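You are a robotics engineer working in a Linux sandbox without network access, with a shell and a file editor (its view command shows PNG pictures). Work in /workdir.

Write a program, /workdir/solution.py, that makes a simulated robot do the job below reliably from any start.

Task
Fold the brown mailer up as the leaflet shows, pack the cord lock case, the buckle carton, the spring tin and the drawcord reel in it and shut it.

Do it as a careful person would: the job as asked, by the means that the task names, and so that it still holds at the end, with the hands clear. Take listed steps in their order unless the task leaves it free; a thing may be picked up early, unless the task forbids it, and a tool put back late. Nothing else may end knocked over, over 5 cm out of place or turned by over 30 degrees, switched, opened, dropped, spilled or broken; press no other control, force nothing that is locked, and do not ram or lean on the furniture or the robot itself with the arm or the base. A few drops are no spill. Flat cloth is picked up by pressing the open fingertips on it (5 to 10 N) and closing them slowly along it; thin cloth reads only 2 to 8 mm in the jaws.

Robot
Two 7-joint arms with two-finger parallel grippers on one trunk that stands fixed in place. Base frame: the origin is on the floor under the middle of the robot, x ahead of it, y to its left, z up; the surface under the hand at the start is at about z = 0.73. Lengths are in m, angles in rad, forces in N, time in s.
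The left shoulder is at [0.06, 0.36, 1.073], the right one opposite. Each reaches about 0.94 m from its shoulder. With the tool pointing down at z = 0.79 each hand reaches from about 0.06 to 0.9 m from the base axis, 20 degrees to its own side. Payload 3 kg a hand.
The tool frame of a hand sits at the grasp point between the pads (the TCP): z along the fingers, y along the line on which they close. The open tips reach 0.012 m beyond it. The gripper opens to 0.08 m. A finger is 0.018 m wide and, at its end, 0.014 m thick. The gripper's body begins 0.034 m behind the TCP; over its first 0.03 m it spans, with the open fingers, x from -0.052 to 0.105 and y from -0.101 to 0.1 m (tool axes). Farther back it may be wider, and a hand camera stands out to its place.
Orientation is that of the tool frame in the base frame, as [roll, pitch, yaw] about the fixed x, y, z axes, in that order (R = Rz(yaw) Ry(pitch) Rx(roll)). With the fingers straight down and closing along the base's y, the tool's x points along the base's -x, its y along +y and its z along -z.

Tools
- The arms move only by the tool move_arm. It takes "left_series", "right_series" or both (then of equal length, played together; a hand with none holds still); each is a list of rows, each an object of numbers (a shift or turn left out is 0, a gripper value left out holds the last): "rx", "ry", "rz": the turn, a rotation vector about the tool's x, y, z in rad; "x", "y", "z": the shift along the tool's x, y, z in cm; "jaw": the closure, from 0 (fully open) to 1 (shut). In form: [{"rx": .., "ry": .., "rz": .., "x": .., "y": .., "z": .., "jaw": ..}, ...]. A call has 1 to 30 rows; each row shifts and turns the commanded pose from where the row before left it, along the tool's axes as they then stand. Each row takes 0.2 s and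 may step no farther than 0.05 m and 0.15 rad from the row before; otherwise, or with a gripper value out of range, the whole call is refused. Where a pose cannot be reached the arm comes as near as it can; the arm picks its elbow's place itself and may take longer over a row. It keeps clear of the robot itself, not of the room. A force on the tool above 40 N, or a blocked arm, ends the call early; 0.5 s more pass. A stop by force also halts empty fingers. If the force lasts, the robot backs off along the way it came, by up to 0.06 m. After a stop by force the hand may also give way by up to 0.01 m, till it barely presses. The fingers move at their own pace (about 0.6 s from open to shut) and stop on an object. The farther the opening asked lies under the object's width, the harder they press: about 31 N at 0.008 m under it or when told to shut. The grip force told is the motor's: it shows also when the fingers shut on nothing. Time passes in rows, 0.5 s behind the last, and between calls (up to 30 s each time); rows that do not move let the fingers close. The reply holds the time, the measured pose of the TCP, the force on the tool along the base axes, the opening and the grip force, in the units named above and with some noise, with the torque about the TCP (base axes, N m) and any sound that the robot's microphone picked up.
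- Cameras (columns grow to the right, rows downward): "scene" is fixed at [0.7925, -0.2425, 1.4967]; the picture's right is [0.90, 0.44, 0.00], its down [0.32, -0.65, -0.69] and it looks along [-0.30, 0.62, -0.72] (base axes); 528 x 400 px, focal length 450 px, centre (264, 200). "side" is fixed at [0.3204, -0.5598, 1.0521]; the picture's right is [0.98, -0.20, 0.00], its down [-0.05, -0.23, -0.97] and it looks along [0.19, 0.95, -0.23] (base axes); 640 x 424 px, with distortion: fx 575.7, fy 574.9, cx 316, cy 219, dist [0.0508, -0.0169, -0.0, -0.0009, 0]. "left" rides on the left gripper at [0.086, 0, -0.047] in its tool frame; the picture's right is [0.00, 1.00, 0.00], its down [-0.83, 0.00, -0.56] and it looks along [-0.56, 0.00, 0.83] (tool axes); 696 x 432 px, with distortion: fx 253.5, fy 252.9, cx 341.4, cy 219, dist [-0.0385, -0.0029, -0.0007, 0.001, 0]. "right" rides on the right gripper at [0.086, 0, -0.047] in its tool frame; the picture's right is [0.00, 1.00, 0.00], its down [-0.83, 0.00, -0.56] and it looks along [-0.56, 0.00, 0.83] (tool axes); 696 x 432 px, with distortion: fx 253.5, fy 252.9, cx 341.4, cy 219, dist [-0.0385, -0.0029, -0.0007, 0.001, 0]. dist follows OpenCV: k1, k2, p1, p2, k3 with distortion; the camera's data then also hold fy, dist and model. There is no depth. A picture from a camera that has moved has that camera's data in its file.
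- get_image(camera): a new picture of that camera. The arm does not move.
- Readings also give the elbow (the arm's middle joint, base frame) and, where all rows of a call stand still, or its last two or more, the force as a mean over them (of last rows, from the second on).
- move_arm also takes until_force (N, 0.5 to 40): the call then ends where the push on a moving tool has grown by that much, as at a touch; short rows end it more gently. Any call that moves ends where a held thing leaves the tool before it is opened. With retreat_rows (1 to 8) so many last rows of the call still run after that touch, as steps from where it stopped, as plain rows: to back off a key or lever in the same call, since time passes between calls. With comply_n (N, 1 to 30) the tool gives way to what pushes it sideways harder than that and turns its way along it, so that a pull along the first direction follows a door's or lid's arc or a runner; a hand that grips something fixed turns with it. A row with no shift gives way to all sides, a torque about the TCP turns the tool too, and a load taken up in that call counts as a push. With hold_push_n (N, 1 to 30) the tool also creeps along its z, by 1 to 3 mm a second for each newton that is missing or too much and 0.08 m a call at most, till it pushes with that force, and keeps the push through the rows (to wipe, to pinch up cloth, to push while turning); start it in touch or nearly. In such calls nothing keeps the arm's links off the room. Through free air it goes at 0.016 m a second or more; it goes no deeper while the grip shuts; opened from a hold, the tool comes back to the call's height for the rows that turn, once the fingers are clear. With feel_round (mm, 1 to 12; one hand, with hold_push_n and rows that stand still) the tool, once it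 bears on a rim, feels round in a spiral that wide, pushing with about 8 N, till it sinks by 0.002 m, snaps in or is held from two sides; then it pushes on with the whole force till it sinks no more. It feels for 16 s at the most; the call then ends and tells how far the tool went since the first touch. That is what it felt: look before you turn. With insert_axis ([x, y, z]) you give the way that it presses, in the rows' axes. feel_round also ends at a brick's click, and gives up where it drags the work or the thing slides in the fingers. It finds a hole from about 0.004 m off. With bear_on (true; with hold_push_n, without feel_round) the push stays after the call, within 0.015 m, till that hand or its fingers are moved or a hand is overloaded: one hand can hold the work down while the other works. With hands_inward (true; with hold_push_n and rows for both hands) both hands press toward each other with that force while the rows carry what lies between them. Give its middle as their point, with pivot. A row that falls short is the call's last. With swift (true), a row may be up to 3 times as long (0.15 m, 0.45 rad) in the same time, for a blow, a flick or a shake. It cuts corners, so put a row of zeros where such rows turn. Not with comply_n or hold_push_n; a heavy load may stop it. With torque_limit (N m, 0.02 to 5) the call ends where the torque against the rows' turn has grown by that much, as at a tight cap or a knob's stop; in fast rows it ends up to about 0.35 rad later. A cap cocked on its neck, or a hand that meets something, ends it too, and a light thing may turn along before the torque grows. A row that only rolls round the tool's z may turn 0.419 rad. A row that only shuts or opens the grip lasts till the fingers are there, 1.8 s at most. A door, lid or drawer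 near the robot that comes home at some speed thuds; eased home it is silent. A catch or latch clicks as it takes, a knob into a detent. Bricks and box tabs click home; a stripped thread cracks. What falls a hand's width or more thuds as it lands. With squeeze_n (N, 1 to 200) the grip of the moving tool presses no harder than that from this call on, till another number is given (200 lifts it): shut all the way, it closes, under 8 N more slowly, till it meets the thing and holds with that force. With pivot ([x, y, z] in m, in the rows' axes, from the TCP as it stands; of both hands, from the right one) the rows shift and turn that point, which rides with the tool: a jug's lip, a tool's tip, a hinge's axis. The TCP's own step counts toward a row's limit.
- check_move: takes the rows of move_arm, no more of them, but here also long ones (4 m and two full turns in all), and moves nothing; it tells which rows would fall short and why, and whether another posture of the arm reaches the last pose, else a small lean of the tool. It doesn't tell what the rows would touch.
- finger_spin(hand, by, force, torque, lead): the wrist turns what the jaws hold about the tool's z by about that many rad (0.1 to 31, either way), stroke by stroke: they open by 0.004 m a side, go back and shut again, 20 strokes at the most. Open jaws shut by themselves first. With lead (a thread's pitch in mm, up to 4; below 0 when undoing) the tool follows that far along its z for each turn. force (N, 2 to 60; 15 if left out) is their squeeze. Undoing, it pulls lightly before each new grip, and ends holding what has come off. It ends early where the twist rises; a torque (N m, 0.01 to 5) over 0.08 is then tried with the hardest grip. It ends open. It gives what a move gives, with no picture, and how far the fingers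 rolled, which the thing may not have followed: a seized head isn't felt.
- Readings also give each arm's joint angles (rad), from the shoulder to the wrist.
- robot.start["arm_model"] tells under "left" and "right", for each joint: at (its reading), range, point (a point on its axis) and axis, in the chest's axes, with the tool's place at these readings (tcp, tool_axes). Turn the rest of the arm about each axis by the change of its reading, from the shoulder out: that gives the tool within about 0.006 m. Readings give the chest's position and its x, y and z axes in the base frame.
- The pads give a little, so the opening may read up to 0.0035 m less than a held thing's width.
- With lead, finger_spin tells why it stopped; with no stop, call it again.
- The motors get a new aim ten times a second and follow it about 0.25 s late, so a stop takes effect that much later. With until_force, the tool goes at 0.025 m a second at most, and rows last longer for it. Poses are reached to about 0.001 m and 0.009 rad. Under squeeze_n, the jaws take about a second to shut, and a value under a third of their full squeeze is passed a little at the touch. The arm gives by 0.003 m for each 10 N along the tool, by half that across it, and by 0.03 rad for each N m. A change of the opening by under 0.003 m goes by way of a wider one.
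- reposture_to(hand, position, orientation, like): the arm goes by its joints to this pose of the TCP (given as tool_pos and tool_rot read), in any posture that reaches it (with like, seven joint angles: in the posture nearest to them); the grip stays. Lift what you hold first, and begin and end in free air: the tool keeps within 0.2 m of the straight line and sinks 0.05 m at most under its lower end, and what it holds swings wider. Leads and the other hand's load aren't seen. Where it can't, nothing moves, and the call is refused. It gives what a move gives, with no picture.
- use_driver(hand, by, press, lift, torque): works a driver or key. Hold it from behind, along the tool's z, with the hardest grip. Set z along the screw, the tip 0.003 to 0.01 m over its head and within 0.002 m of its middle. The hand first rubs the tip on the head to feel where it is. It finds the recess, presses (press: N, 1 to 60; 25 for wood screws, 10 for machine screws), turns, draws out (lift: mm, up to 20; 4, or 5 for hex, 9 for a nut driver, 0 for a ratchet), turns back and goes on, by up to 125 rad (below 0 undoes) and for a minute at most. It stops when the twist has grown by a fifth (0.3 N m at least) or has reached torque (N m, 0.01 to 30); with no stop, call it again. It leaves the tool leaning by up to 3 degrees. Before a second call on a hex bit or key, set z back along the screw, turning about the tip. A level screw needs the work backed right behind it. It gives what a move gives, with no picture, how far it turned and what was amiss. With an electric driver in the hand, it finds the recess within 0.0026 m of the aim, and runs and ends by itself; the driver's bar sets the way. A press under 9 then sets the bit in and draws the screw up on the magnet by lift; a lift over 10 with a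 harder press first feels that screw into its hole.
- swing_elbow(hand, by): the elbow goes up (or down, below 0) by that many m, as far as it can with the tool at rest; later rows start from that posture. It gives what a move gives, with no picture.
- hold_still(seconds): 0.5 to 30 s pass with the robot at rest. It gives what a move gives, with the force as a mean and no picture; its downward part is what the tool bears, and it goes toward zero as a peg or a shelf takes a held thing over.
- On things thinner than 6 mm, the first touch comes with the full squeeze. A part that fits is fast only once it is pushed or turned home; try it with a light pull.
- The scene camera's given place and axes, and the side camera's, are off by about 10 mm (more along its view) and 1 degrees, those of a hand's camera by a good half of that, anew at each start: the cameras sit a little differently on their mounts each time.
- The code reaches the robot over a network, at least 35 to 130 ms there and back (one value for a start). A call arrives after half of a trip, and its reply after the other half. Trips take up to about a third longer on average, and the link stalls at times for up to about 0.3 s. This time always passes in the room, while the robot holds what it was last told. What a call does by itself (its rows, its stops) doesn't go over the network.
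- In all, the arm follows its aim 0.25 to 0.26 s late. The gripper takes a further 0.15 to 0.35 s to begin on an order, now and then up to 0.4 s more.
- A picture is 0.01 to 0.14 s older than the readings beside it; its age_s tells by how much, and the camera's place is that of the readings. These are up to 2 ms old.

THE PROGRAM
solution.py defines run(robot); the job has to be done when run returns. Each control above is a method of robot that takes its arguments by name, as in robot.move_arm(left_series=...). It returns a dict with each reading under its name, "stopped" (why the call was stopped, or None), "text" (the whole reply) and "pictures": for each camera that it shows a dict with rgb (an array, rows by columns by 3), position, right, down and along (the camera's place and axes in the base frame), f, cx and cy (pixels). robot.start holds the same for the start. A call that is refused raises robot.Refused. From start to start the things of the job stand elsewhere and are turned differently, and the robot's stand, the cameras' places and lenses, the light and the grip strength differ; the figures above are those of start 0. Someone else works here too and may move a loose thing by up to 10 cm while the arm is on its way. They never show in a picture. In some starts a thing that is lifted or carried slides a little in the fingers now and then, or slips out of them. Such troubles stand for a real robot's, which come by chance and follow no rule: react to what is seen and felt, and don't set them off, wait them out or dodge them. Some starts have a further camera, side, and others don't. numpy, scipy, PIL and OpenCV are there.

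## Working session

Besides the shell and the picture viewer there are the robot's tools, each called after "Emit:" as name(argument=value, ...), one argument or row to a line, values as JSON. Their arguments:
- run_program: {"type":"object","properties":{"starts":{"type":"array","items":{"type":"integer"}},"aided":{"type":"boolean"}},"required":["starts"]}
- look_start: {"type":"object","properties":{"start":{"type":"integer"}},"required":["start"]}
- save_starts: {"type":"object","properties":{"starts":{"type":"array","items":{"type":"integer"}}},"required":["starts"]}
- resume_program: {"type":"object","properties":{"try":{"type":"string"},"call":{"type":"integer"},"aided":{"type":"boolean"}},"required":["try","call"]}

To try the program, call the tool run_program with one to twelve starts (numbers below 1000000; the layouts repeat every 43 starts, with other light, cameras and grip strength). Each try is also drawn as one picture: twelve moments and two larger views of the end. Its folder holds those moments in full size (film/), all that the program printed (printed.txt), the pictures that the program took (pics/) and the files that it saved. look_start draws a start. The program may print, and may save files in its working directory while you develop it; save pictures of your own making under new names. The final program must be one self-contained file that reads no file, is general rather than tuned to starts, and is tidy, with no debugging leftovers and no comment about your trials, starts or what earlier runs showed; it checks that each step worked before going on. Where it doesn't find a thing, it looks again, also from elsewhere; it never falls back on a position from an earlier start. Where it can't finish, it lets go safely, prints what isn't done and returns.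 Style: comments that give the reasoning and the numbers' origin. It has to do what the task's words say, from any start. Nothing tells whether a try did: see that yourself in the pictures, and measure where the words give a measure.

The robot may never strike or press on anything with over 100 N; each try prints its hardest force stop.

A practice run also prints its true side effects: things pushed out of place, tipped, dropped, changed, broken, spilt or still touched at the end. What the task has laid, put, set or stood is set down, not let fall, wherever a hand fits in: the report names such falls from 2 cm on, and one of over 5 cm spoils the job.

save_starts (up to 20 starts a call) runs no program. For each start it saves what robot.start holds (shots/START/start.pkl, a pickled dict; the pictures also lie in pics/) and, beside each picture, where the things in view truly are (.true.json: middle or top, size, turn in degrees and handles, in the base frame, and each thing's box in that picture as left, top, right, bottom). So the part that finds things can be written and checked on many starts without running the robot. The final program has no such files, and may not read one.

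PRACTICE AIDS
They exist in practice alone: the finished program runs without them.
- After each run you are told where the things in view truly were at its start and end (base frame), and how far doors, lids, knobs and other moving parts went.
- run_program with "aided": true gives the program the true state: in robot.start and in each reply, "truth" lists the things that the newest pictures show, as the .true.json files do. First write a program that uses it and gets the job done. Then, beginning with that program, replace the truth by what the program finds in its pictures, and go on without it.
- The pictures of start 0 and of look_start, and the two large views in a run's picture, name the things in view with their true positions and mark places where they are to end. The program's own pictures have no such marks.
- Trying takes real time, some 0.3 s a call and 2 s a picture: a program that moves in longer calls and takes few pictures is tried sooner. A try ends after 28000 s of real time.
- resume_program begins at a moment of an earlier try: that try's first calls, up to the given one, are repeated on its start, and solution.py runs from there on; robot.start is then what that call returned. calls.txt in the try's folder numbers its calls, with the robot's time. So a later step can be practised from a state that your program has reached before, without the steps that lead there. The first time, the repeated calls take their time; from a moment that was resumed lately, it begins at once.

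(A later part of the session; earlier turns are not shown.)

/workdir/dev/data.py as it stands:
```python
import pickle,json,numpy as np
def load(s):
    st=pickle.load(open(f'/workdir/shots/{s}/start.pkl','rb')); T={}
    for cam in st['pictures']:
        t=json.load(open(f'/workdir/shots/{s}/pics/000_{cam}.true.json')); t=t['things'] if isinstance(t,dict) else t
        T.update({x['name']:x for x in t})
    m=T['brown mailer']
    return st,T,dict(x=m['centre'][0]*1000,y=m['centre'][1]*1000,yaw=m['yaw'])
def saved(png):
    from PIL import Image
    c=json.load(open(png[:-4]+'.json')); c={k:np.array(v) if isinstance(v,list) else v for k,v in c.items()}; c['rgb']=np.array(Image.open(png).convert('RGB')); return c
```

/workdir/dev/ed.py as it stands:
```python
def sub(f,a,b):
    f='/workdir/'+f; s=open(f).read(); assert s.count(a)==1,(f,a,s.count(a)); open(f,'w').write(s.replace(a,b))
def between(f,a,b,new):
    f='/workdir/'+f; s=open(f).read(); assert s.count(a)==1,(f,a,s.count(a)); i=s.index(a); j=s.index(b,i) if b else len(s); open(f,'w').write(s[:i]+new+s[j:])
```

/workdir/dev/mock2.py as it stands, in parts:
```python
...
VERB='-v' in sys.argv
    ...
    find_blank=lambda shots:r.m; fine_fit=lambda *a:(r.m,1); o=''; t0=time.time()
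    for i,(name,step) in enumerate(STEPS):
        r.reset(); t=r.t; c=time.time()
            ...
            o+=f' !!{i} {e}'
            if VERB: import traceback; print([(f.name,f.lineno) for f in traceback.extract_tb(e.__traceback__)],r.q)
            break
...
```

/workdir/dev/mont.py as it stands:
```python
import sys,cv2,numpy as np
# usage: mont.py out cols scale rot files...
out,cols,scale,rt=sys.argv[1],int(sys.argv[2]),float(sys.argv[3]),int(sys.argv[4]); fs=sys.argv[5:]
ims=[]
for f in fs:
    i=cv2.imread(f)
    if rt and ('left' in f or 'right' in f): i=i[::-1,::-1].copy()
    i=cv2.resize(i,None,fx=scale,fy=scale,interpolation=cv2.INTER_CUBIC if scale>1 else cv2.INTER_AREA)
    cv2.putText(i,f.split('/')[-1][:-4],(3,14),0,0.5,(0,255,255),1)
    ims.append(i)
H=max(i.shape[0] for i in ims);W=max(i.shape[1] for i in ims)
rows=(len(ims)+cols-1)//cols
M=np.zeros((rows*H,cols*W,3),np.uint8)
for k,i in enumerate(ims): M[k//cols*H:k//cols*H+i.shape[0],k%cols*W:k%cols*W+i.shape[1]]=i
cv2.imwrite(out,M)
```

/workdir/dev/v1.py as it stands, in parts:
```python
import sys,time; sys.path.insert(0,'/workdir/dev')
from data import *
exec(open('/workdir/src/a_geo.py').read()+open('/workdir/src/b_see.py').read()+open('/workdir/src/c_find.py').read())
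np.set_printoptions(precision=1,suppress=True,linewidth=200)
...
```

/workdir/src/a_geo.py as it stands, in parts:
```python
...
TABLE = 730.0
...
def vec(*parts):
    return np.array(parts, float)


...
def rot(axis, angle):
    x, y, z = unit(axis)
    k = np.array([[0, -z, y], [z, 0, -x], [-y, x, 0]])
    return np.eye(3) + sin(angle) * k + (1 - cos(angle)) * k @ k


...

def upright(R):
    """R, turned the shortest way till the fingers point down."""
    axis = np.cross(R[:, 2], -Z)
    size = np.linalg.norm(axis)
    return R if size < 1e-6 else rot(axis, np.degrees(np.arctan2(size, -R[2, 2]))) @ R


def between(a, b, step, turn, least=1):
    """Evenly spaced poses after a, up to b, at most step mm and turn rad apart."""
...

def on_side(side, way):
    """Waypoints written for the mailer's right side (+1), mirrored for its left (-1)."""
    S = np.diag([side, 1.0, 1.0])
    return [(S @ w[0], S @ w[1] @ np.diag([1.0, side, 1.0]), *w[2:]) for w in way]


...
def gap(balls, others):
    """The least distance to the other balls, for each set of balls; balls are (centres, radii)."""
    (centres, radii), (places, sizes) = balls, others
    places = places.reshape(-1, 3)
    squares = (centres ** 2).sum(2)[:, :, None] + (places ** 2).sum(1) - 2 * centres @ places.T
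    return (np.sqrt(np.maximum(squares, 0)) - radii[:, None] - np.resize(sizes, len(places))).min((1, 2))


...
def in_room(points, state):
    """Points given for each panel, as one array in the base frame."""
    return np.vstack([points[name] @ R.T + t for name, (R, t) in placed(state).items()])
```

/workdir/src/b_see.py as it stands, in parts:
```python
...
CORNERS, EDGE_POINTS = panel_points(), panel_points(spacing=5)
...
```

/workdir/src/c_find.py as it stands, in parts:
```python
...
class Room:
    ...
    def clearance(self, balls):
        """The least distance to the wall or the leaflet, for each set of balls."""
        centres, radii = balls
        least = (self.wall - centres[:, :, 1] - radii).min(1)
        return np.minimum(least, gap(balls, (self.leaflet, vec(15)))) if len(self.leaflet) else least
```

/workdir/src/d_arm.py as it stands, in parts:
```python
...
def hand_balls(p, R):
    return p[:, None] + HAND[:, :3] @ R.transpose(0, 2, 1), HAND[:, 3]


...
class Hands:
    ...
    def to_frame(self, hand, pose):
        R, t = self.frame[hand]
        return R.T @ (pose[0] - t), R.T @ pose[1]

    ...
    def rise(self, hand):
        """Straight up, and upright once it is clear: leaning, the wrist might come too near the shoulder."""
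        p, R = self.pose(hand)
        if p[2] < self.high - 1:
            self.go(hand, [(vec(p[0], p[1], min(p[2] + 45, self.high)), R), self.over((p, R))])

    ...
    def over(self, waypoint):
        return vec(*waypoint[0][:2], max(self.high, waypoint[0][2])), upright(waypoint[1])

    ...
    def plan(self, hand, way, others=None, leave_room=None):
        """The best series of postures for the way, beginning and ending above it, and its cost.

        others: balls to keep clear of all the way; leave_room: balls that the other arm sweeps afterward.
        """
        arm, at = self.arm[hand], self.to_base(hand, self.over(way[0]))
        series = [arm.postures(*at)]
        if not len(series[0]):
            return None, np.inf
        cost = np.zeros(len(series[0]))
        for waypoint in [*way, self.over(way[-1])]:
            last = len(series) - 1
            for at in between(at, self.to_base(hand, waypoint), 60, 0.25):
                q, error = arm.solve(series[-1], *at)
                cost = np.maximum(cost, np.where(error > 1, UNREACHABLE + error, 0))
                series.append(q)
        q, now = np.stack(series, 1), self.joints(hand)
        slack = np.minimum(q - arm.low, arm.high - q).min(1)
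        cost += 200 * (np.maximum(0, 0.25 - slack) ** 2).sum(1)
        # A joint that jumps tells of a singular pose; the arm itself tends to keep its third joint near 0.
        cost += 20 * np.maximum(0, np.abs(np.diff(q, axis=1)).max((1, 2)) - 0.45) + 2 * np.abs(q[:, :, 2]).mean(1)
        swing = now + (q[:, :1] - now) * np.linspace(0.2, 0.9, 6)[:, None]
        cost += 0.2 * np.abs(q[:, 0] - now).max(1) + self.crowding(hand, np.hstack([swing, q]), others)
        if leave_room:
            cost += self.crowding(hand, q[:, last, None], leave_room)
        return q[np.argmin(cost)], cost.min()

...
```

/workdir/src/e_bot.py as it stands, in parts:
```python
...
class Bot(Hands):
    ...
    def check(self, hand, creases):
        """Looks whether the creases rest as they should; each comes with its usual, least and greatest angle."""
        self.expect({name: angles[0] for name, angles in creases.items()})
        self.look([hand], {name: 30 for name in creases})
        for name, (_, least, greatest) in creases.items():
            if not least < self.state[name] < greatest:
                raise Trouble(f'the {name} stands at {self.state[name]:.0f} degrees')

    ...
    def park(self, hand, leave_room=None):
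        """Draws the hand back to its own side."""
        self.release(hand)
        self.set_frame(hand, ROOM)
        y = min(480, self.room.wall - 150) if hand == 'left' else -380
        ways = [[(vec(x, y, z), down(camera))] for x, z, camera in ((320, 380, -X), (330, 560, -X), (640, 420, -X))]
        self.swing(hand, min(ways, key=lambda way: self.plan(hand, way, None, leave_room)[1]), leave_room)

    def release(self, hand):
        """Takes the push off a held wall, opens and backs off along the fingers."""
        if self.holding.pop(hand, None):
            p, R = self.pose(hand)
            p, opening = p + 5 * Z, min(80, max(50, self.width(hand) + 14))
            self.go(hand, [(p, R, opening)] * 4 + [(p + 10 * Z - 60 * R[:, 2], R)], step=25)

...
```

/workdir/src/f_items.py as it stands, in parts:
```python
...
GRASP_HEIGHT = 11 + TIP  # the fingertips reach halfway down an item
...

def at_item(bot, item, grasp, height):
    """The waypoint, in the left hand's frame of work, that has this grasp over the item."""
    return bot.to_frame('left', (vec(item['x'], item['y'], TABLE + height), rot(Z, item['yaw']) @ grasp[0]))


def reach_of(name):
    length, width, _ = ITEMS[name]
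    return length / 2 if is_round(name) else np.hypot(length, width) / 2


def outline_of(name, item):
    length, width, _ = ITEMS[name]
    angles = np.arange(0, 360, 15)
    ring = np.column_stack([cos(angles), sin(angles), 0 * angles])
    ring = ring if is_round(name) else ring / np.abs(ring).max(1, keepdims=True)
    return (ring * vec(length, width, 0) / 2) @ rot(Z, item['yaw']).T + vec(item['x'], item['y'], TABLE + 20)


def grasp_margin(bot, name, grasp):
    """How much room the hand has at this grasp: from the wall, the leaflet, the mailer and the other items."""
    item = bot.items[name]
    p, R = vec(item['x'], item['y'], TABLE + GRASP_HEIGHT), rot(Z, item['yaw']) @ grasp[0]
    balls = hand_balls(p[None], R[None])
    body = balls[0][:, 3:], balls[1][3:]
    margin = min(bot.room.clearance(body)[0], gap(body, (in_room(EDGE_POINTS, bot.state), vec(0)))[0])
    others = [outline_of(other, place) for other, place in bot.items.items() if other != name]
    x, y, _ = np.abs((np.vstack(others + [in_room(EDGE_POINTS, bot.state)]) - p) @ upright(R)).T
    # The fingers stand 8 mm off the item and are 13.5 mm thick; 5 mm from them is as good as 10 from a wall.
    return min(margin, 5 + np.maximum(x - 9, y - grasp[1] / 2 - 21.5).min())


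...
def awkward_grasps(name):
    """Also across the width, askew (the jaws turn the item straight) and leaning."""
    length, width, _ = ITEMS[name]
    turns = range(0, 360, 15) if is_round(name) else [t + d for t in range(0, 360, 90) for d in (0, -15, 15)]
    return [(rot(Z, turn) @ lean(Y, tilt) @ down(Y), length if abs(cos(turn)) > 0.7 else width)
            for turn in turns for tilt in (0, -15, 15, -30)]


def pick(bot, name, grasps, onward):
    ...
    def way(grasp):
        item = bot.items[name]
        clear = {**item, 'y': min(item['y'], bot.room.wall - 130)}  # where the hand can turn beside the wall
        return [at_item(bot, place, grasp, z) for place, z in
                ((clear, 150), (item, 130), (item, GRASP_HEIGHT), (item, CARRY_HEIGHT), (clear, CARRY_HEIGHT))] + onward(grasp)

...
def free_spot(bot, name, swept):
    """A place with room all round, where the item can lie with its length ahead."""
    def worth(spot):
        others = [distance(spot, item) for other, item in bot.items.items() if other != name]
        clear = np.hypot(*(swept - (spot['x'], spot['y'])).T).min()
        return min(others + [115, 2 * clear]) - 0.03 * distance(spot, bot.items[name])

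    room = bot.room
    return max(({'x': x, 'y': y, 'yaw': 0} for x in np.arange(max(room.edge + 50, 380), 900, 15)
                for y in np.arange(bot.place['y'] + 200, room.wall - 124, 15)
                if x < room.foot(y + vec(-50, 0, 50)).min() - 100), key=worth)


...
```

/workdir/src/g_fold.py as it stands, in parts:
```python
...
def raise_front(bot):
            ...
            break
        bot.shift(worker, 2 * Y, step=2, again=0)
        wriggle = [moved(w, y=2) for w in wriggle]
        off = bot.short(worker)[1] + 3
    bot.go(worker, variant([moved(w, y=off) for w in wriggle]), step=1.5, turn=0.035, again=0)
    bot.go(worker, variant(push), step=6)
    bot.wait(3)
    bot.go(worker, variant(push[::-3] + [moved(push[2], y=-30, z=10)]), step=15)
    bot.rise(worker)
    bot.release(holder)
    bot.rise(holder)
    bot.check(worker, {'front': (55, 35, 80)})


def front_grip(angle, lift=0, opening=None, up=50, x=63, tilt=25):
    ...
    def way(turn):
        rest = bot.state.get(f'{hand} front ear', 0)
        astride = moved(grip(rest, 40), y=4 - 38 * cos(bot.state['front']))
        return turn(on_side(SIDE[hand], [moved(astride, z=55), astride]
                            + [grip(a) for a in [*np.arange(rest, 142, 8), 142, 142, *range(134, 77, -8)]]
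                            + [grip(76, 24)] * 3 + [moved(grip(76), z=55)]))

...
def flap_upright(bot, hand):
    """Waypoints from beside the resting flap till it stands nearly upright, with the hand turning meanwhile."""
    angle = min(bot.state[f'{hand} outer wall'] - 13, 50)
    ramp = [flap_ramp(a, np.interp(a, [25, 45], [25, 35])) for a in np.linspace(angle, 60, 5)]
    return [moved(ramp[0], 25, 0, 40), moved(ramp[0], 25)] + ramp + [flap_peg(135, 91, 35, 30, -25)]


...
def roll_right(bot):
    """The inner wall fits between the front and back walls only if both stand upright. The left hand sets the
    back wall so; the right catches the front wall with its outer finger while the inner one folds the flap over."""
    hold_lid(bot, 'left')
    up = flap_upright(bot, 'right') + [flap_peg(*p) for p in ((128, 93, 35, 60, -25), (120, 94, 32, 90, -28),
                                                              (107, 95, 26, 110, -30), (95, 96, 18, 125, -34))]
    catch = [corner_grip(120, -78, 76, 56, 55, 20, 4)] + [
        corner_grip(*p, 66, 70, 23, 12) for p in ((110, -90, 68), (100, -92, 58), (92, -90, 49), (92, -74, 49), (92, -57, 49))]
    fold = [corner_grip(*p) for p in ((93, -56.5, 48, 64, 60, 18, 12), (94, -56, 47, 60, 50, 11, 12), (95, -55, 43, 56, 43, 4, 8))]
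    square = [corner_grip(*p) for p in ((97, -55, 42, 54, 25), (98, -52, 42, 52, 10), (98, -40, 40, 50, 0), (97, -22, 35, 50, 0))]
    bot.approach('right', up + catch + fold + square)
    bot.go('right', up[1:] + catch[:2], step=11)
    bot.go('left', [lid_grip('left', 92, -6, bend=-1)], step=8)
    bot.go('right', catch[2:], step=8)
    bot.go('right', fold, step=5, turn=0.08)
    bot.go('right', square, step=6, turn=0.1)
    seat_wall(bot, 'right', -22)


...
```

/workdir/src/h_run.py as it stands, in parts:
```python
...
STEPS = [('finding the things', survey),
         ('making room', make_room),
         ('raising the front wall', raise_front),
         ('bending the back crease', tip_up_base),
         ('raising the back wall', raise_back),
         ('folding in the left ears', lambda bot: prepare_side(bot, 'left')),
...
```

```bash
cd /workdir; pkill -f mock2.py; python3 - <<'P'
import sys; sys.path.insert(0,'/workdir/dev')
from ed import *
between('src/a_geo.py','def upright(R):','def between(','''def upright(R):
    """R, turned the shortest way till the fingers point down, but by 45 degrees at most."""
    axis = np.cross(R[:, 2], -Z)
    size = np.linalg.norm(axis)
    return R if size < 1e-6 else rot(axis, min(45, np.degrees(np.arctan2(size, -R[2, 2])))) @ R


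''')
sub('src/f_items.py','''    """How much room the hand has at this grasp: from the wall, the leaflet, the mailer and the other items."""''',
'''    """How much room the hand has at this grasp: from the wall, the leaflet, the mailer, the other items
    and the end of its reach (the wrist, 215 mm behind the TCP, gets 790 mm from the shoulder)."""''')
sub('src/f_items.py','''    margin = min(bot.room.clearance(body)[0], gap(body, (in_room(EDGE_POINTS, bot.state), vec(0)))[0])
''','''    margin = min(bot.room.clearance(body)[0], gap(body, (in_room(EDGE_POINTS, bot.state), vec(0)))[0],
                 765 - np.hypot(*(p - 215 * R[:, 2] - bot.arm['left'].points[0])[:2]))
''')
sub('src/f_items.py','''        clear = {**item, 'y': min(item['y'], bot.room.wall - 130)}  # where the hand can turn beside the wall
''','''        clear = {**item, 'x': min(item['x'], 740), 'y': min(item['y'], bot.room.wall - 130)}  # where the hand can turn
''')
sub('src/f_items.py',"np.arange(max(room.edge + 50, 380), 900, 15)","np.arange(max(room.edge + 50, 380), 760, 15)")
sub('src/g_fold.py','''    angle = min(bot.state[f'{hand} outer wall'] - 13, 50)
''','''    # The ears press the flap down as their walls are set upright. At 14 degrees the fingertips graze the table.
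    angle = bot.state[f'{hand} outer wall']
    angle = 14 if angle < 36 else min(angle - 13, 50)
''')
sub('src/g_fold.py',"(92, -74, 49), (92, -57, 49))]","(92, -74, 49), (92, -54.5, 49))]")
sub('src/g_fold.py',"((93, -56.5, 48, 64, 60, 18, 12), (94, -56, 47, 60, 50, 11, 12), (95, -55, 43, 56, 43, 4, 8))","((93, -54, 48, 64, 60, 18, 12), (94, -53.5, 47, 60, 50, 11, 12), (95, -52.5, 43, 56, 43, 4, 8))")
sub('src/g_fold.py',"((97, -55, 42, 54, 25), (98, -52, 42, 52, 10)","((97, -53, 42, 54, 25), (98, -50, 42, 52, 10)")
P
cd dev; (timeout 500 python3 mock2.py 4 14 > /tmp/m1.txt 2>&1 &  timeout 500 python3 mock2.py -v 18 1 > /tmp/m2.txt 2>&1; wait); cat /tmp/m1.txt /tmp/m2.txt; cat ../src/c_find.py
```

```text
4 X420/490 Y34 sim 596 cpu 43 [b] 
14 X417/490 Y30 sim 596 cpu 35 [b]  2:s0.00 3:c25g-34s0.03
0 finding the things sim 18 cpu 7.7 cost 3.5 gap 101 room 32 slack 0.10 jump 0.00
[('<module>', 64), ('make_room', 1130), ('shift_item', 58), ('shift_item', 1108), ('pick', 1039), ('swing', 765)] {'left': array([[ 0. , -0.6,  0.1,  2.8,  0. ,  1. ,  0. ]]), 'right': array([[ 0.4, -0.7,  0. ,  2.8,  0. ,  1. , -1.2]])}
18 X401/490 Y24 sim 18 cpu 10 [s]  !!1 the left arm cannot reach
0 finding the things sim 18 cpu 7.0 cost 3.1 gap 49 room 79 slack 0.23 jump 0.00
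1 making room sim 15 cpu 2.4 cost 2.6 gap 334 room 15 slack 0.47 jump 0.12
      ('release', 881, 'room') (-7, ('wall', 3, -7), array([-0.9,  0.7,  0.9,  2.6, -1.1,  0.1, -0.4]), array([ 0.2, -0. ,  0.9,  2.5,  0. ,  0.7, -2.3]))
      ('raise_front', 1252, 'room') (-29, ('wall', 3, -29), array([-1.2,  0.7,  1.2,  2.7, -1. ,  0.2, -0.5]), array([ 0.2, -0. ,  0.9,  2.5,  0. ,  0.7, -2.3]))
2 raising the front wall sim 40 cpu 7.1 cost 5.9 gap 18 room -29 slack 0.36 jump 0.45
3 bending the back crease sim 53 cpu 4.0 cost 2.4 gap 46 room 19 slack 0.30 jump 0.34
4 raising the back wall sim 43 cpu 1.1 cost 0.8 gap 40 room 52 slack 0.39 jump 0.30
5 folding in the left ears sim 73 cpu 3.3 cost 9.2 gap 54 room 36 slack 0.10 jump 0.51
6 folding in the right ears sim 70 cpu 3.3 cost 2.7 gap 54 room 104 slack 0.26 jump 0.35
7 rolling in the right wall sim 35 cpu 1.2 cost 15.5 gap 30 room 159 slack 0.20 jump 0.35
8 rolling in the left wall sim 48 cpu 1.4 cost 5.3 gap 11 room 116 slack 0.13 jump 0.37
9 packing the spring tin sim 21 cpu 3.1 cost 0.2 gap 244 room 126 slack 0.27 jump 0.11
10 packing the cord lock case sim 23 cpu 1.0 cost 0.5 gap 244 room 43 slack 0.27 jump 0.12
11 packing the buckle carton sim 23 cpu 1.0 cost 0.6 gap 290 room 92 slack 0.27 jump 0.12
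12 packing the drawcord reel sim 21 cpu 2.1 cost 3.0 gap 290 room 13 slack 0.26 jump 0.24
13 bending the tuck sim 26 cpu 1.0 cost 0.8 gap 148 room 40 slack 0.27 jump 0.26
14 bending the left wing sim 17 cpu 0.3 cost 0.3 gap 155 room 54 slack 0.51 jump 0.18
15 bending the right wing sim 28 cpu 0.6 cost 0.3 gap 155 room 73 slack 0.44 jump 0.24
16 shutting the lid sim 44 cpu 1.2 cost 0.6 gap 57 room 64 slack 0.43 jump 0.23
1 X420/490 Y84 sim 597 cpu 41 [c]  2:r-29 7:c15


# name: (length, width, height); a round thing has no turn to find.
ITEMS = {'spring tin': (41, 41, 20), 'cord lock case': (64, 44, 22),
         'buckle carton': (62, 40, 21), 'drawcord reel': (42, 42, 21)}
GRID = 1.5


def is_round(name):
    return ITEMS[name][0] == ITEMS[name][1]


def item_looks(name, shot):
    """What tells the item from the table: an image, the height at which the pattern lies, and the least score."""
    if name == 'drawcord reel':
        return np.clip(shot.rosy - 0.3, 0, 0.4) / 0.4, 11, 0.35
    if name == 'spring tin':
        return np.clip(-shot.yellow - 0.15, 0, 0.3) / 0.3, 10, 0.35
    if name == 'cord lock case':
        return np.clip(shot.rosy, -0.1, 0.2) * (np.abs(shot.yellow) < 0.4) / 0.2, 13, 0.15
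    return shot.light, 21, 0.08


def item_pattern(name, yaw):
    """A pattern that sums to nought; its positive and negative parts each weigh one."""
    span = np.arange(-33, 34) * GRID
    u = np.abs(span[:, None] * cos(yaw) + span * sin(yaw))
    v = np.abs(span * cos(yaw) - span[:, None] * sin(yaw))
    length, width, _ = ITEMS[name]
    # Distance outside the item's outline.
    out = np.hypot(u, v) - length / 2 if is_round(name) else np.maximum(u - length / 2, v - width / 2)
    if is_round(name):
        return blur(np.float32((out < 0) / (out < 0).sum() - (out > 12) / (out > 12).sum()), 4)
    if name == 'cord lock case':
        # Two rows of three orange cord locks, 19 mm apart, in a bluish rim.
        high = np.minimum(np.hypot(u, v - 9.5), np.hypot(u - 19, v - 9.5)) < 7
        low = (out > -3) & (out < 4)
    else:
        # A white margin between the darker print and the shade round the carton.
        high = (out < 0) & (out > -6)
        low = ((out > 0) & (out < 7)) | ((u < 22) & (v < 11))
    return blur(np.float32(high / high.sum() - low / low.sum()), 0.7)


def find_item(name, shot, room, state, area):
    """The item's x, y, yaw and score within area = (x from, x to, y from, y to), or None."""
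    image, height, least = item_looks(name, shot)
    xs, ys = (np.arange(low - 33 * GRID, high + 34 * GRID, GRID) for low, high in (area[:2], area[2:]))
    view, seen = shot.from_above(np.float32(image), xs, ys, height)
    # The mailer, the leaflet and the table's edge would mislead, and so would the two bright round things.
    seen &= ~shot.on_mailer(state, xs, ys, height) & (xs[:, None] < room.foot(ys) + 20) & (xs[:, None] > room.edge + 5)
    if is_round(name):
        view = cv2.morphologyEx(view, cv2.MORPH_CLOSE, np.ones((13, 13)))  # fills in the white label
    else:
        bright = np.float32((shot.rosy > 0.5) | (shot.yellow < -0.35))
        seen &= blur(shot.from_above(bright, xs, ys, height)[0], 4) < 0.08
    seen = np.float32(seen)
    # What isn't seen takes the shade of its surroundings.
    view = view * seen + (1 - seen) * blur(view * seen, 8) / np.maximum(blur(seen, 8), 1e-4)
    possible = (cv2.blur(seen, (31, 31)) > 0.85) & room.on_table(xs[:, None], ys, 5)
    yaws = [0] if is_round(name) else np.arange(0, 180, 6)
    scores = np.array([cv2.matchTemplate(view, item_pattern(name, yaw), cv2.TM_CCORR) for yaw in yaws])
    scores *= possible[33:-33, 33:-33]
    k, row, column = np.unravel_index(np.argmax(scores), scores.shape)
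    best = scores[k, row, column]
    if best < least:
        return None
    # The middle of the peak is steadier than its top.
    turns = np.arange(-3, 4) if len(yaws) > 1 else np.zeros(1, int)
    near = np.pad(scores, ((0, 0), (5, 5), (5, 5)))[(k + turns) % len(yaws), row:row + 11, column:column + 11]
    weights = np.maximum(near - 0.85 * best, 0)
    dk, dr, dc = ((weights * (i - i.mean())).sum() / weights.sum() for i in np.indices(near.shape))
    return {'x': xs[row + 33] + dr * GRID, 'y': ys[column + 33] + dc * GRID, 'yaw': 6 * (k + dk), 'score': best}


class Room:
    """What bounds the free table: its front edge, the wall on the left and the leaflet at the back."""

    XS, YS = np.arange(150, 1050, 2.0), np.arange(-450, 850, 2.0)

    def __init__(self, shots, blank):
        xs, ys = self.XS, self.YS
        # The floor is darker than the table, and the wall throws a dark seam some 22 mm before its face.
        ahead = np.hstack([s[:, np.abs(ys - blank['y']) < 350] for s in self.slopes(shots, 0)])
        self.edge = self.line(ahead, xs, 150, blank['x'])
        across = np.vstack([-s[np.abs(xs - self.edge - 200) < 180] for s in self.slopes(shots, 1)])
        self.wall = self.line(across.T, ys, blank['y'] + 250, 850) + 22
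        self.feet = self.leaflet_foot(shots, blank)
        # The leaflet is 265 mm high and leans back by 0.6 of its height.
        self.leaflet = np.array([(x + 0.6 * z + 15, y, TABLE + z) for x, y in zip(self.feet[::20], ys[::20])
                                 if x < xs[-1] for z in range(25, 266, 40)]).reshape(-1, 3)

    def slopes(self, shots, axis):
        """Each shot's change of brightness along the axis; NaN where there is card or no view."""
        for shot in shots:
            light, seen = shot.from_above(shot.light, self.XS, self.YS)
            bare = seen & (shot.from_above(shot.brown, self.XS, self.YS)[0] < 0.5)
            bare = cv2.erode(np.uint8(bare), np.ones((9, 9))) > 0
            yield np.where(bare, np.gradient(blur(light, 1.5), axis=axis), np.nan)

    @staticmethod
    def line(values, places, low, high):
        """The place between low and high where the values are high all along; rows are places."""
        counted = np.isfinite(values).sum(1) > 40
        typical = np.zeros(len(places))
        typical[counted] = np.nanmedian(values[counted], axis=1)
        return float(places[np.argmax(typical * (places > low) * (places < high))])

    def leaflet_foot(self, shots, blank):
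        """For each y, where the leaflet stands: 30 mm before the nearest of its brown drawings."""
        xs, ys = self.XS, self.YS
        drawn = np.zeros((len(xs), len(ys)), bool)
        for shot in shots:
            brown, seen = shot.from_above(shot.brown * (shot.rosy > 0.05), xs, ys)
            patches = np.uint8(seen & (brown > 0.7) & ~shot.on_mailer(blank, xs, ys, 0, 15))
            drawn |= cv2.morphologyEx(patches, cv2.MORPH_OPEN, np.ones((13, 13))) > 0
        drawn &= (xs[:, None] > self.edge + 370) & (ys > self.wall - 720) & (ys < self.wall - 30)
        nearest = np.float32(np.where(drawn.any(0), xs[drawn.argmax(0)] - 30, xs[-1]))
        # The sheet goes on between the drawings and 50 mm beyond them; to the right stands another like it.
        feet = cv2.erode(nearest[None], np.ones((1, 51)))[0]
        right = ys < self.wall - 560
        feet[right] = np.minimum(feet[right], feet[~right][:75].min())
        return feet

    def foot(self, y):
        return np.interp(y, self.YS, self.feet)

    def on_table(self, x, y, margin):
        return (x > self.edge + margin) & (x < self.foot(y) - margin) & (y < self.wall - margin)

    def clearance(self, balls):
        """The least distance to the wall or the leaflet, for each set of balls."""
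        centres, radii = balls
        least = (self.wall - centres[:, :, 1] - radii).min(1)
        return np.minimum(least, gap(balls, (self.leaflet, vec(15)))) if len(self.leaflet) else least
```

```bash
cd /workdir; python3 - <<'P'
import sys; sys.path.insert(0,'/workdir/dev')
from ed import *
sub('src/d_arm.py',"""        for waypoint in [*way, self.over(way[-1])]:
""","""        for waypoint in [*way, backed_off(way[-1]), self.over(backed_off(way[-1]))]:
""")
sub('src/a_geo.py',"""def on_side(side, way):""","""def backed_off(waypoint):
    \"\"\"60 mm back along the fingers, and a little higher.\"\"\"
    p, R = waypoint[:2]
    return p + 10 * Z - 60 * R[:, 2], R


def on_side(side, way):""")
sub('src/e_bot.py',"[(p + 10 * Z - 60 * R[:, 2], R)], step=25)","[backed_off((p, R))], step=25)")
sub('dev/mock2.py',"    for i,(name,step) in enumerate(STEPS):","    for i,(name,step) in enumerate(STEPS[:int(os.environ.get('LAST',99))+1]):")
sub('dev/mock2.py',"            if VERB: import traceback;","            if VERB: print(bot.items,bot.room.wall,bot.room.edge); import traceback;")
P
cd dev; (LAST=4 timeout 500 python3 mock2.py -v 8 14 > /tmp/m1.txt 2>&1 &  LAST=4 timeout 500 python3 mock2.py -v 18 1 10 > /tmp/m2.txt 2>&1; wait); cat /tmp/m1.txt /tmp/m2.txt
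```

```text
0 finding the things sim 18 cpu 5.7 cost 3.9 gap 106 room 15 slack 0.12 jump 0.00
1 making room sim 0 cpu 0.1 cost 0.0 gap 999 room 999 slack 9.00 jump 0.00
      ('raise_front', 1258, 'arm') (-37, (7, 7), array([ 0.2, -0. ,  0.2,  2.5,  0. ,  0.7,  1.5]), array([ 0.1,  0.8,  1.3,  1.9, -0.9,  1.1, -0.9]))
2 raising the front wall sim 40 cpu 6.1 cost 13.2 gap -37 room 100 slack 0.44 jump 0.21
      ('park', 880, 'arm') (-37, (7, 7), array([ 0.2, -0. ,  0.2,  2.5,  0. ,  0.7,  1.5]), array([ 0.1,  0.8,  1.3,  1.9, -0.9,  1.1, -0.9]))
3 bending the back crease sim 54 cpu 5.7 cost 4.8 gap -37 room 36 slack 0.43 jump 0.35
4 raising the back wall sim 43 cpu 1.3 cost 0.9 gap 40 room 71 slack 0.38 jump 0.31
8 X420/490 Y78 sim 155 cpu 19 []  2:c13g-37 3:g-37
0 finding the things sim 18 cpu 5.8 cost 11.5 gap 115 room 39 slack 0.09 jump 0.00
1 making room sim 14 cpu 1.7 cost 0.2 gap 359 room 74 slack 0.40 jump 0.15
2 raising the front wall sim 40 cpu 5.3 cost 10.3 gap 7 room 79 slack 0.00 jump 0.68
3 bending the back crease sim 51 cpu 5.3 cost 4.9 gap 7 room 101 slack 0.03 jump 0.43
4 raising the back wall sim 43 cpu 1.3 cost 1.8 gap 40 room 53 slack 0.30 jump 0.35
14 X417/490 Y30 sim 165 cpu 19 [b]  2:s0.00j0.7 3:s0.03
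0 finding the things sim 18 cpu 5.4 cost 4.9 gap 101 room 32 slack 0.10 jump 0.00
{'spring tin': {'x': 603.0, 'y': 522.0, 'yaw': 0}, 'cord lock case': {'x': 643.0, 'y': 242.0, 'yaw': -78.0}, 'buckle carton': {'x': 492.0, 'y': 298.0, 'yaw': -152.0}, 'drawcord reel': {'x': 393.0, 'y': 359.0, 'yaw': 0}} 544.0 246.0
[('<module>', 64), ('make_room', 1136), ('shift_item', 58), ('shift_item', 1114), ('pick', 1045), ('swing', 771)] {'left': array([[ 0. , -0.6,  0.1,  2.8,  0. ,  1. ,  0. ]]), 'right': array([[ 0.4, -0.7,  0. ,  2.8,  0. ,  1. , -1.2]])}
18 X401/490 Y24 sim 18 cpu 7 [s]  !!1 the left arm cannot reach
0 finding the things sim 18 cpu 6.2 cost 3.7 gap 49 room 79 slack 0.23 jump 0.00
1 making room sim 15 cpu 2.2 cost 2.6 gap 334 room 15 slack 0.47 jump 0.12
      ('raise_front', 1258, 'arm') (-4, (7, 32), array([-0.1,  0.1,  0.7,  2.4, -0.1,  0.7, -2.3]), array([ 2.7,  0.1, -1.6,  2.5,  0.2,  0.7,  0.7]))
2 raising the front wall sim 40 cpu 7.0 cost 8.9 gap -4 room 15 slack 0.15 jump 0.25
      ('park', 880, 'arm') (-10, (7, 32), array([-0.1,  0.1,  0.7,  2.4, -0.1,  0.7, -2.3]), array([ 2.4,  0. , -1.4,  2.5,  0.2,  0.7,  0.6]))
3 bending the back crease sim 50 cpu 4.0 cost 4.6 gap -10 room 108 slack 0.15 jump 0.34
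4 raising the back wall sim 43 cpu 1.3 cost 0.9 gap 40 room 52 slack 0.39 jump 0.30
1 X420/490 Y84 sim 166 cpu 21 [c]  2:g-4 3:g-10
0 finding the things sim 18 cpu 5.9 cost 3.3 gap 70 room 49 slack 0.11 jump 0.00
1 making room sim 0 cpu 0.1 cost 0.0 gap 999 room 999 slack 9.00 jump 0.00
      ('raise_front', 1258, 'arm') (-31, (9, 33), array([-0.4, -0.2,  0.8,  2.6,  0.2,  0.7, -2.6]), array([ 1.4,  0.1, -0.2,  2.3,  0. ,  0.7,  1. ]))
2 raising the front wall sim 40 cpu 5.5 cost 9.8 gap -31 room 77 slack 0.25 jump 0.23
      ('park', 880, 'arm') (-31, (9, 33), array([-0.4, -0.2,  0.8,  2.6,  0.2,  0.7, -2.6]), array([ 1.4,  0.1, -0.2,  2.3,  0. ,  0.7,  1. ]))
3 bending the back crease sim 54 cpu 5.1 cost 8.7 gap -31 room 40 slack 0.27 jump 0.46
4 raising the back wall sim 43 cpu 1.2 cost 1.9 gap 40 room 40 slack 0.26 jump 0.32
10 X389/490 Y32 sim 154 cpu 18 []  2:g-31 3:g-31
```

```bash
cd /workdir; python3 - <<'P'
import sys; sys.path.insert(0,'/workdir/dev')
from ed import *
sub('src/g_fold.py',"""    bot.rise(worker)
    bot.release(holder)
    bot.rise(holder)
    bot.check(worker, {'front': (55, 35, 80)})
""","""    bot.rise(worker)
    bot.check(worker, {'front': (55, 35, 80)})
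    bot.park(worker)
    bot.release(holder)
    bot.rise(holder)
""")
P
ls shots/18/pics; python3 dev/mont.py /tmp/m.png 2 1.0 0 shots/18/pics/*left.png shots/18/pics/*scene.png; cat dev/lay.py | head -20
```

```text
000_left.json
000_left.png
000_left.true.json
000_right.json
000_right.png
000_right.true.json
000_scene.json
000_scene.png
000_scene.true.json
000_side.json
000_side.png
000_side.true.json
import json,glob,numpy as np,pickle
for s in range(43):
    T={}
    for f in glob.glob(f'shots/{s}/pics/*.true.json'):
        t=json.load(open(f)); t=t['things'] if isinstance(t,dict) else t
        for x in t: T[x['name']]=x
    m=T.get('brown mailer')
    o=f"{s:2d} M({m['centre'][0]:.2f},{m['centre'][1]:.2f}) {m['yaw']:5.0f} "
    for n,k in (('cord lock case','C'),('buckle carton','B'),('spring tin','S'),('drawcord reel','D')):
        x=T.get(n); o+=f" {k}({x['centre'][0]:.2f},{x['centre'][1]:.2f})" if x else f' {k}(  ?  )'
    print(o)
```

View /tmp/m.png

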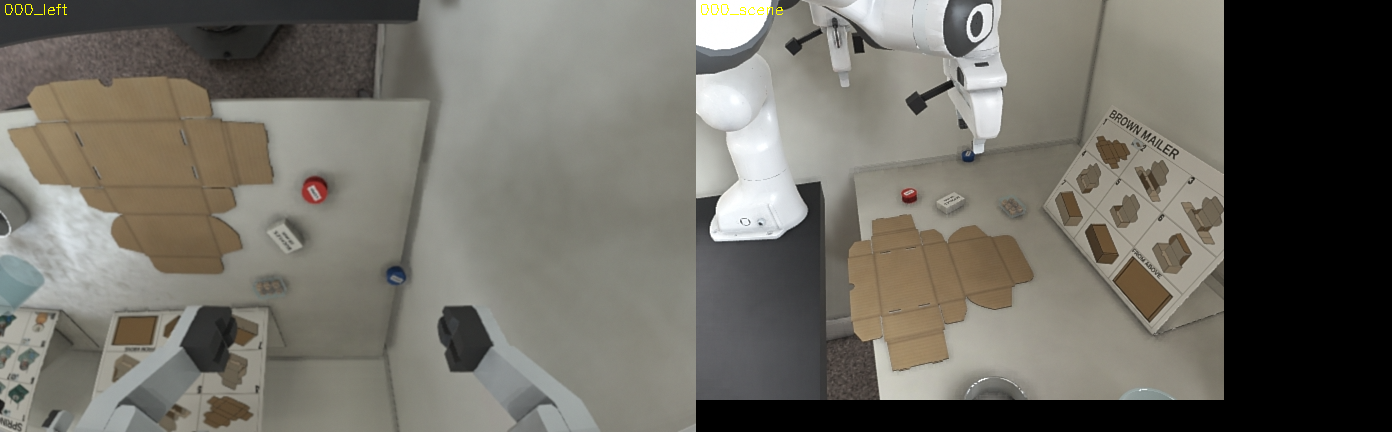

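```bash
cd /workdir; python3 - <<'P'
import sys; sys.path.insert(0,'/workdir/dev')
from ed import *
between('src/f_items.py','def at_item(','def reach_of(','''def grasp_pose(item, grasp, height):
    """A leaning hand aims its fingertips at the item, not its TCP."""
    R = rot(Z, item['yaw']) @ grasp[0]
    return vec(item['x'] - 18 * R[0, 2], item['y'] - 18 * R[1, 2], TABLE + height), R


def at_item(bot, item, grasp, height):
    """The waypoint, in the left hand's frame of work, that has this grasp over the item."""
    return bot.to_frame('left', grasp_pose(item, grasp, height))


''')
between('src/f_items.py',"    item = bot.items[name]\n    p, R = vec(item['x']","    # The fingers stand 8",'''    p, R = grasp_pose(bot.items[name], grasp, GRASP_HEIGHT)
    balls = hand_balls(p[None], R[None])
    body = balls[0][:, 3:], balls[1][3:]
    around = np.vstack([outline_of(other, place) for other, place in bot.items.items() if other != name]
                       + [in_room(EDGE_POINTS, bot.state)])
    margin = min(bot.room.clearance(body)[0], gap(body, (around, vec(0)))[0],
                 765 - np.hypot(*(p - 215 * R[:, 2] - bot.arm['left'].points[0])[:2]))
    x, y, _ = np.abs((around - p) @ upright(R)).T
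''')
sub('src/f_items.py',"for tilt in (0, -15, 15, -30)]","for tilt in (0, -15, 15, -30, 28)]")
P
cd dev; (LAST=4 timeout 500 python3 mock2.py 8 14 1 10 > /tmp/m1.txt 2>&1 &  LAST=2 timeout 500 python3 mock2.py -v 18 > /tmp/m2.txt 2>&1; wait); cat /tmp/m1.txt /tmp/m2.txt; cat ../src/b_see.py
```

```text
8 X420/490 Y78 sim 158 cpu 20 []  2:c13g-27
14 X417/490 Y30 sim 168 cpu 17 [b]  2:c18g-18s0.00j0.7
1 X420/490 Y84 sim 172 cpu 21 [c] 
10 X389/490 Y32 sim 157 cpu 18 [] 
0 finding the things sim 18 cpu 7.1 cost 4.9 gap 101 room 32 slack 0.10 jump 0.00
1 making room sim 15 cpu 2.8 cost 11.4 gap 233 room 1 slack 0.25 jump 0.15
      ('raise_front', 1247, 'arm') (-45, (9, 28), array([ 0.7,  0.5, -0. ,  2.4,  0.4,  0.7, -2.9]), array([ 0.3, -0.2,  0.7,  2.5, -0.1,  0.8, -1.6]))
      ('raise_front', 1248, 'arm') (-16, (7, 7), array([ 0.7,  0.5, -0. ,  2.4,  0.4,  0.7, -2.9]), array([ 0.7,  0.6,  0.5,  2.3, -0.9,  0.4, -1.3]))
      ('raise_front', 1249, 'arm') (-24, (7, 7), array([ 0.7,  0.5, -0. ,  2.4,  0.4,  0.7, -2.9]), array([ 0.7,  0.6,  0.5,  2.3, -0.9,  0.4, -1.3]))
      ('raise_front', 1255, 'arm') (-29, (7, 7), array([ 0.7,  0.5, -0. ,  2.4,  0.4,  0.7, -2.9]), array([ 0.6,  0.6,  0.5,  2.3, -0.9,  0.4, -1.4]))
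      ('raise_front', 1258, 'arm') (-30, (7, 7), array([ 0.7,  0.5, -0. ,  2.4,  0.4,  0.7, -2.9]), array([ 0.7,  0.6,  0.5,  2.2, -0.8,  0.5, -1.4]))
      ('raise_front', 1259, 'arm') (-13, (9, 7), array([ 0.7,  0.5, -0. ,  2.4,  0.4,  0.7, -2.9]), array([ 0.9,  0.5,  0.2,  2.3, -1.2,  0.5, -0.9]))
      ('raise_front', 1261, 'arm') (-13, (9, 7), array([ 0.7,  0.5, -0. ,  2.4,  0.4,  0.7, -2.9]), array([ 0.9,  0.5,  0.2,  2.3, -1.2,  0.5, -0.9]))
      ('park', 880, 'arm') (-36, (9, 33), array([ 0.7,  0.5, -0. ,  2.4,  0.4,  0.7, -2.9]), array([-0.2,  0.4,  1.2,  2.5, -0.2,  0.9, -1.2]))
2 raising the front wall sim 43 cpu 5.9 cost 38.0 gap -45 room 56 slack 0.20 jump 0.29
18 X401/490 Y24 sim 76 cpu 16 [s]  1:r1 2:c38g-45


# ---------------------------------------------------------------- seeing

CORNERS, EDGE_POINTS = panel_points(), panel_points(spacing=5)
PANEL_ENDS = np.cumsum([len(corners) for corners in CORNERS.values()])[:-1]


def sample(image, uv):
    uv = np.asarray(uv, np.float32)
    return cv2.remap(image, uv[..., 0], uv[..., 1], cv2.INTER_LINEAR, borderValue=0)


def blur(image, sigma):
    return cv2.GaussianBlur(image, (0, 0), sigma)


class Shot:
    """A hand camera's picture, freed of distortion, with its colours told against the table's."""

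    def __init__(self, picture, mount, hiding=()):
        # mount: the camera's offset from its given place (3 shifts, 3 turns); calibration updates it.
        self.mount = mount
        self.place = np.array(picture['position']) * 1000
        self.axes = np.column_stack([picture[k] for k in ('right', 'down', 'along')])
        self.f = vec(picture['f'], picture.get('fy', picture['f']))
        self.centre = vec(picture['cx'], picture['cy'])
        K = np.array([[self.f[0], 0, self.centre[0]], [0, self.f[1], self.centre[1]], [0, 0, 1]])
        rgb = cv2.undistort(np.float32(picture['rgb']), K, np.array(picture.get('dist', np.zeros(5)), float))
        self.known = np.float32(rgb.sum(2) > 0)
        for centre, radius in hiding:
            self.hide(centre, radius)
        # Log colour ratios are the same in sun and shade. Most of a picture is grey table or wall,
        # so its 35th percentile of yellowness is the colour cast.
        red, green, blue = np.moveaxis(np.log(blur(rgb, 0.7) + 4), 2, 0)
        self.light = (red + green + blue) / 3
        yellow, rosy = (red + green) / 2 - blue, red - green
        cast = np.percentile(yellow[self.known > 0], 35)
        self.yellow = yellow - cast
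        self.rosy = rosy - np.median(rosy[np.abs(self.yellow) < 0.05])
        # The card is 0.30 yellower than the table and 0.16 rosier; red and orange things are far rosier.
        self.brown = np.float32(np.clip((self.yellow - 0.05) / 0.2, 0, 1) * (self.rosy < 0.42))
        self.votes = cv2.resize((2 * self.brown - 1) * self.known, None, fx=0.5, fy=0.5, interpolation=cv2.INTER_AREA)

    def local(self, points):
        turn = Rotation.from_rotvec(np.radians(self.mount[3:])).as_matrix()
        return ((points - self.place) @ self.axes - self.mount[:3]) @ turn

    def pixels(self, points):
        q = self.local(points)
        return self.centre + self.f * q[..., :2] / np.maximum(q[..., 2:], 10)

    def hide(self, centre, radius):
        """Marks what a ball of the robot covers as unknown."""
        q = self.local(centre)
        if q[2] > radius / 2:
            across = unit(np.cross(q, X))
            angles = np.arange(0, 360, 30)[:, None]
            rim = q + radius * (cos(angles) * across + sin(angles) * np.cross(unit(q), across))
            uv = self.centre + self.f * rim[:, :2] / np.maximum(rim[:, 2:], 5)
            cv2.fillConvexPoly(self.known, cv2.convexHull(np.int32(uv)), 0)

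    def from_above(self, image, xs, ys, height=0.0):
        """The image laid on a level grid (rows x, columns y), and where on it anything was seen."""
        grid = np.stack(np.broadcast_arrays(xs[:, None], ys, TABLE + height), 2)
        uv = self.pixels(grid)
        return sample(image, uv), (sample(self.known, uv) > 0.99) & (self.local(grid)[..., 2] > 10)

    def silhouette(self, corners, scale):
        """The mailer's silhouette, from its corners in the base frame, at `scale` times the picture's size."""
        mask = np.zeros([int(n * scale) for n in self.known.shape], np.uint8)
        uv = np.int32(np.round(16 * ((self.pixels(corners) + 0.5) * scale - 0.5)))
        for panel in np.split(uv, PANEL_ENDS):
            for face in np.split(panel, 2):
                cv2.fillPoly(mask, [face], 1, shift=4)
        return mask

    def on_mailer(self, state, xs, ys, height, margin=7):
        """Where on a level grid the picture shows the mailer, or lies within margin / 2 pixels of it."""
        mask = cv2.dilate(self.silhouette(in_room(CORNERS, state), 1), np.ones((margin, margin)))
        return self.from_above(np.float32(mask), xs, ys, height)[0] > 0.1

    def edge_gaps(self, state, reach):
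        """For the model's edge points on its silhouette: which they are, their outward normals,
        how many pixels farther out the brown ends, and whether a clean edge was there at all."""
        drawn = np.float32(self.silhouette(in_room(CORNERS, state), 3))
        drawn = blur(cv2.resize(drawn, self.known.shape[::-1], interpolation=cv2.INTER_AREA), 1.0)
        uv = self.pixels(in_room(EDGE_POINTS, state))[None]
        normals = -np.column_stack([sample(cv2.Sobel(drawn, -1, *d), uv)[0] for d in ((1, 0), (0, 1))]) / 8
        slope = np.linalg.norm(normals, axis=1)
        which = np.flatnonzero((slope > 0.25) & (sample(drawn, uv)[0] < 0.8))
        if not len(which):
            return which, np.zeros((0, 2)), np.zeros(0), np.zeros(0, bool)
        normals = normals[which] / slope[which, None]
        lines = uv[0, which, None] + np.arange(-reach, reach + 0.5)[:, None] * normals[:, None]
        model, seen = sample(drawn, lines), sample(self.brown, lines)
        usable = (sample(self.known, lines).min(1) > 0.99) & (model[:, 0] > 0.9) & (model[:, -1] < 0.1)
        inside, outside = seen[:, :1], seen[:, -1:]
        # The area under a step tells where the step is, whatever the blur.
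        gaps = ((seen - outside) / np.maximum(inside - outside, 0.1) - model).sum(1)
        clean = (inside[:, 0] > 0.7) & (outside[:, 0] < 0.35)
        return which[usable], normals[usable], gaps[usable], clean[usable]


def overlap(shots, state):
    """Brown pixels inside the model's silhouette, less those that aren't brown."""
    corners = in_room(CORNERS, state)
    return sum(float(shot.votes[shot.silhouette(corners, 0.5) > 0].sum()) for shot in shots)


def rough_fit(shots, state, steps, halvings):
    """Climbs to the best overlap, one value at a time; steps gives each value's first step."""
    best = overlap(shots, state)
    for level in range(halvings):
        climbing = True
        while climbing:
            climbing = False
            for key, step in steps.items():
                for change in (step / 2 ** level, -step / 2 ** level):
                    trial = {**state, key: state.get(key, 0) + change}
                    score = overlap(shots, trial)
                    if score > best + 1:
                        state, best, climbing = trial, score, True
                        break
    return state, best


def fine_fit(shots, state, spread, mounts=()):
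    """Least squares on the silhouette's edges. spread: how far each free value may lie from the given one.

    The given camera mounts are fitted along with it. Returns the state and the share of the outline that fits.
    """
    keys, first, state = list(spread), dict(state), dict(state)
    # A hand camera sits some 6 mm and 0.6 degrees off its given place. The last unknown, in pixels,
    # is how much all brown edges seem to stand out.
    weight = 1 / np.r_[list(spread.values()), np.tile([6, 6, 6, 0.6, 0.6, 0.6], len(mounts)), 0.5]
    swell, share = 0.0, 0.0
    for reach in (9, 7, 5, 4, 4, 4):
        found = [shot.edge_gaps(state, reach) for shot in shots]

        def outward(trial):
            points = in_room(EDGE_POINTS, trial)
            return np.concatenate([(shot.pixels(points[which]) * normals).sum(1)
                                   for shot, (which, normals, _, _) in zip(shots, found)])

        now = outward(state)
        if len(now) < 30:
            return state, 0.0
        columns = [(outward({**state, key: state.get(key, 0) + 0.1}) - now) / 0.1 for key in keys]
        for mount in mounts:
            for i in range(6):
                mount[i] += 0.1
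                columns.append((outward(state) - now) / 0.1)
                mount[i] -= 0.1
        gaps, clean = (np.concatenate([f[i] for f in found]) for i in (2, 3))
        gaps = gaps - swell
        share = float(np.mean(clean & (np.abs(gaps) < 1.5)))
        trust = clean / np.sqrt(1 + (gaps / (reach / 4)) ** 2)
        off = np.r_[[state.get(key, 0) - first.get(key, 0) for key in keys], np.ravel(mounts), swell]
        J = np.vstack([np.column_stack(columns + [np.ones(len(now))]) * trust[:, None], np.diag(weight)])
        change = np.linalg.lstsq(J, np.r_[gaps * trust, -off * weight], rcond=None)[0]
        for key, d in zip(keys, change):
            state[key] = state.get(key, 0) + float(d)
        for i, mount in enumerate(mounts):
            mount += change[len(keys) + 6 * i:][:6]
        swell += change[-1]
    return state, share


def find_blank(shots):
    """The flat blank's rough pose: the largest brown patch on the table, tried in every turn."""
    xs, ys = np.arange(50, 1000, 5.0), np.arange(-500, 800, 5.0)
    views = [shot.from_above(shot.brown, xs, ys) for shot in shots]
    brown = sum(view * seen for view, seen in views) / np.maximum(1, sum(seen * 1 for _, seen in views))
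    count, _, stats, middles = cv2.connectedComponentsWithStats(np.uint8(brown > 0.5))
    if count < 2:
        return None
    column, row = middles[1 + np.argmax(stats[1:, cv2.CC_STAT_AREA])]
    # The blank's centre of area lies 54 mm from the base's middle, toward the lid.
    starts = [{'x': xs[0] + 5 * row + 54 * sin(yaw), 'y': ys[0] + 5 * column - 54 * cos(yaw), 'yaw': yaw}
              for yaw in range(-180, 180, 10)]
    starts.sort(key=lambda state: -overlap(shots, state))
    fits = [rough_fit(shots, state, {'x': 24, 'y': 24, 'yaw': 8}, 4) for state in starts[:4]]
    return max(fits, key=lambda fit: fit[1])[0]
```

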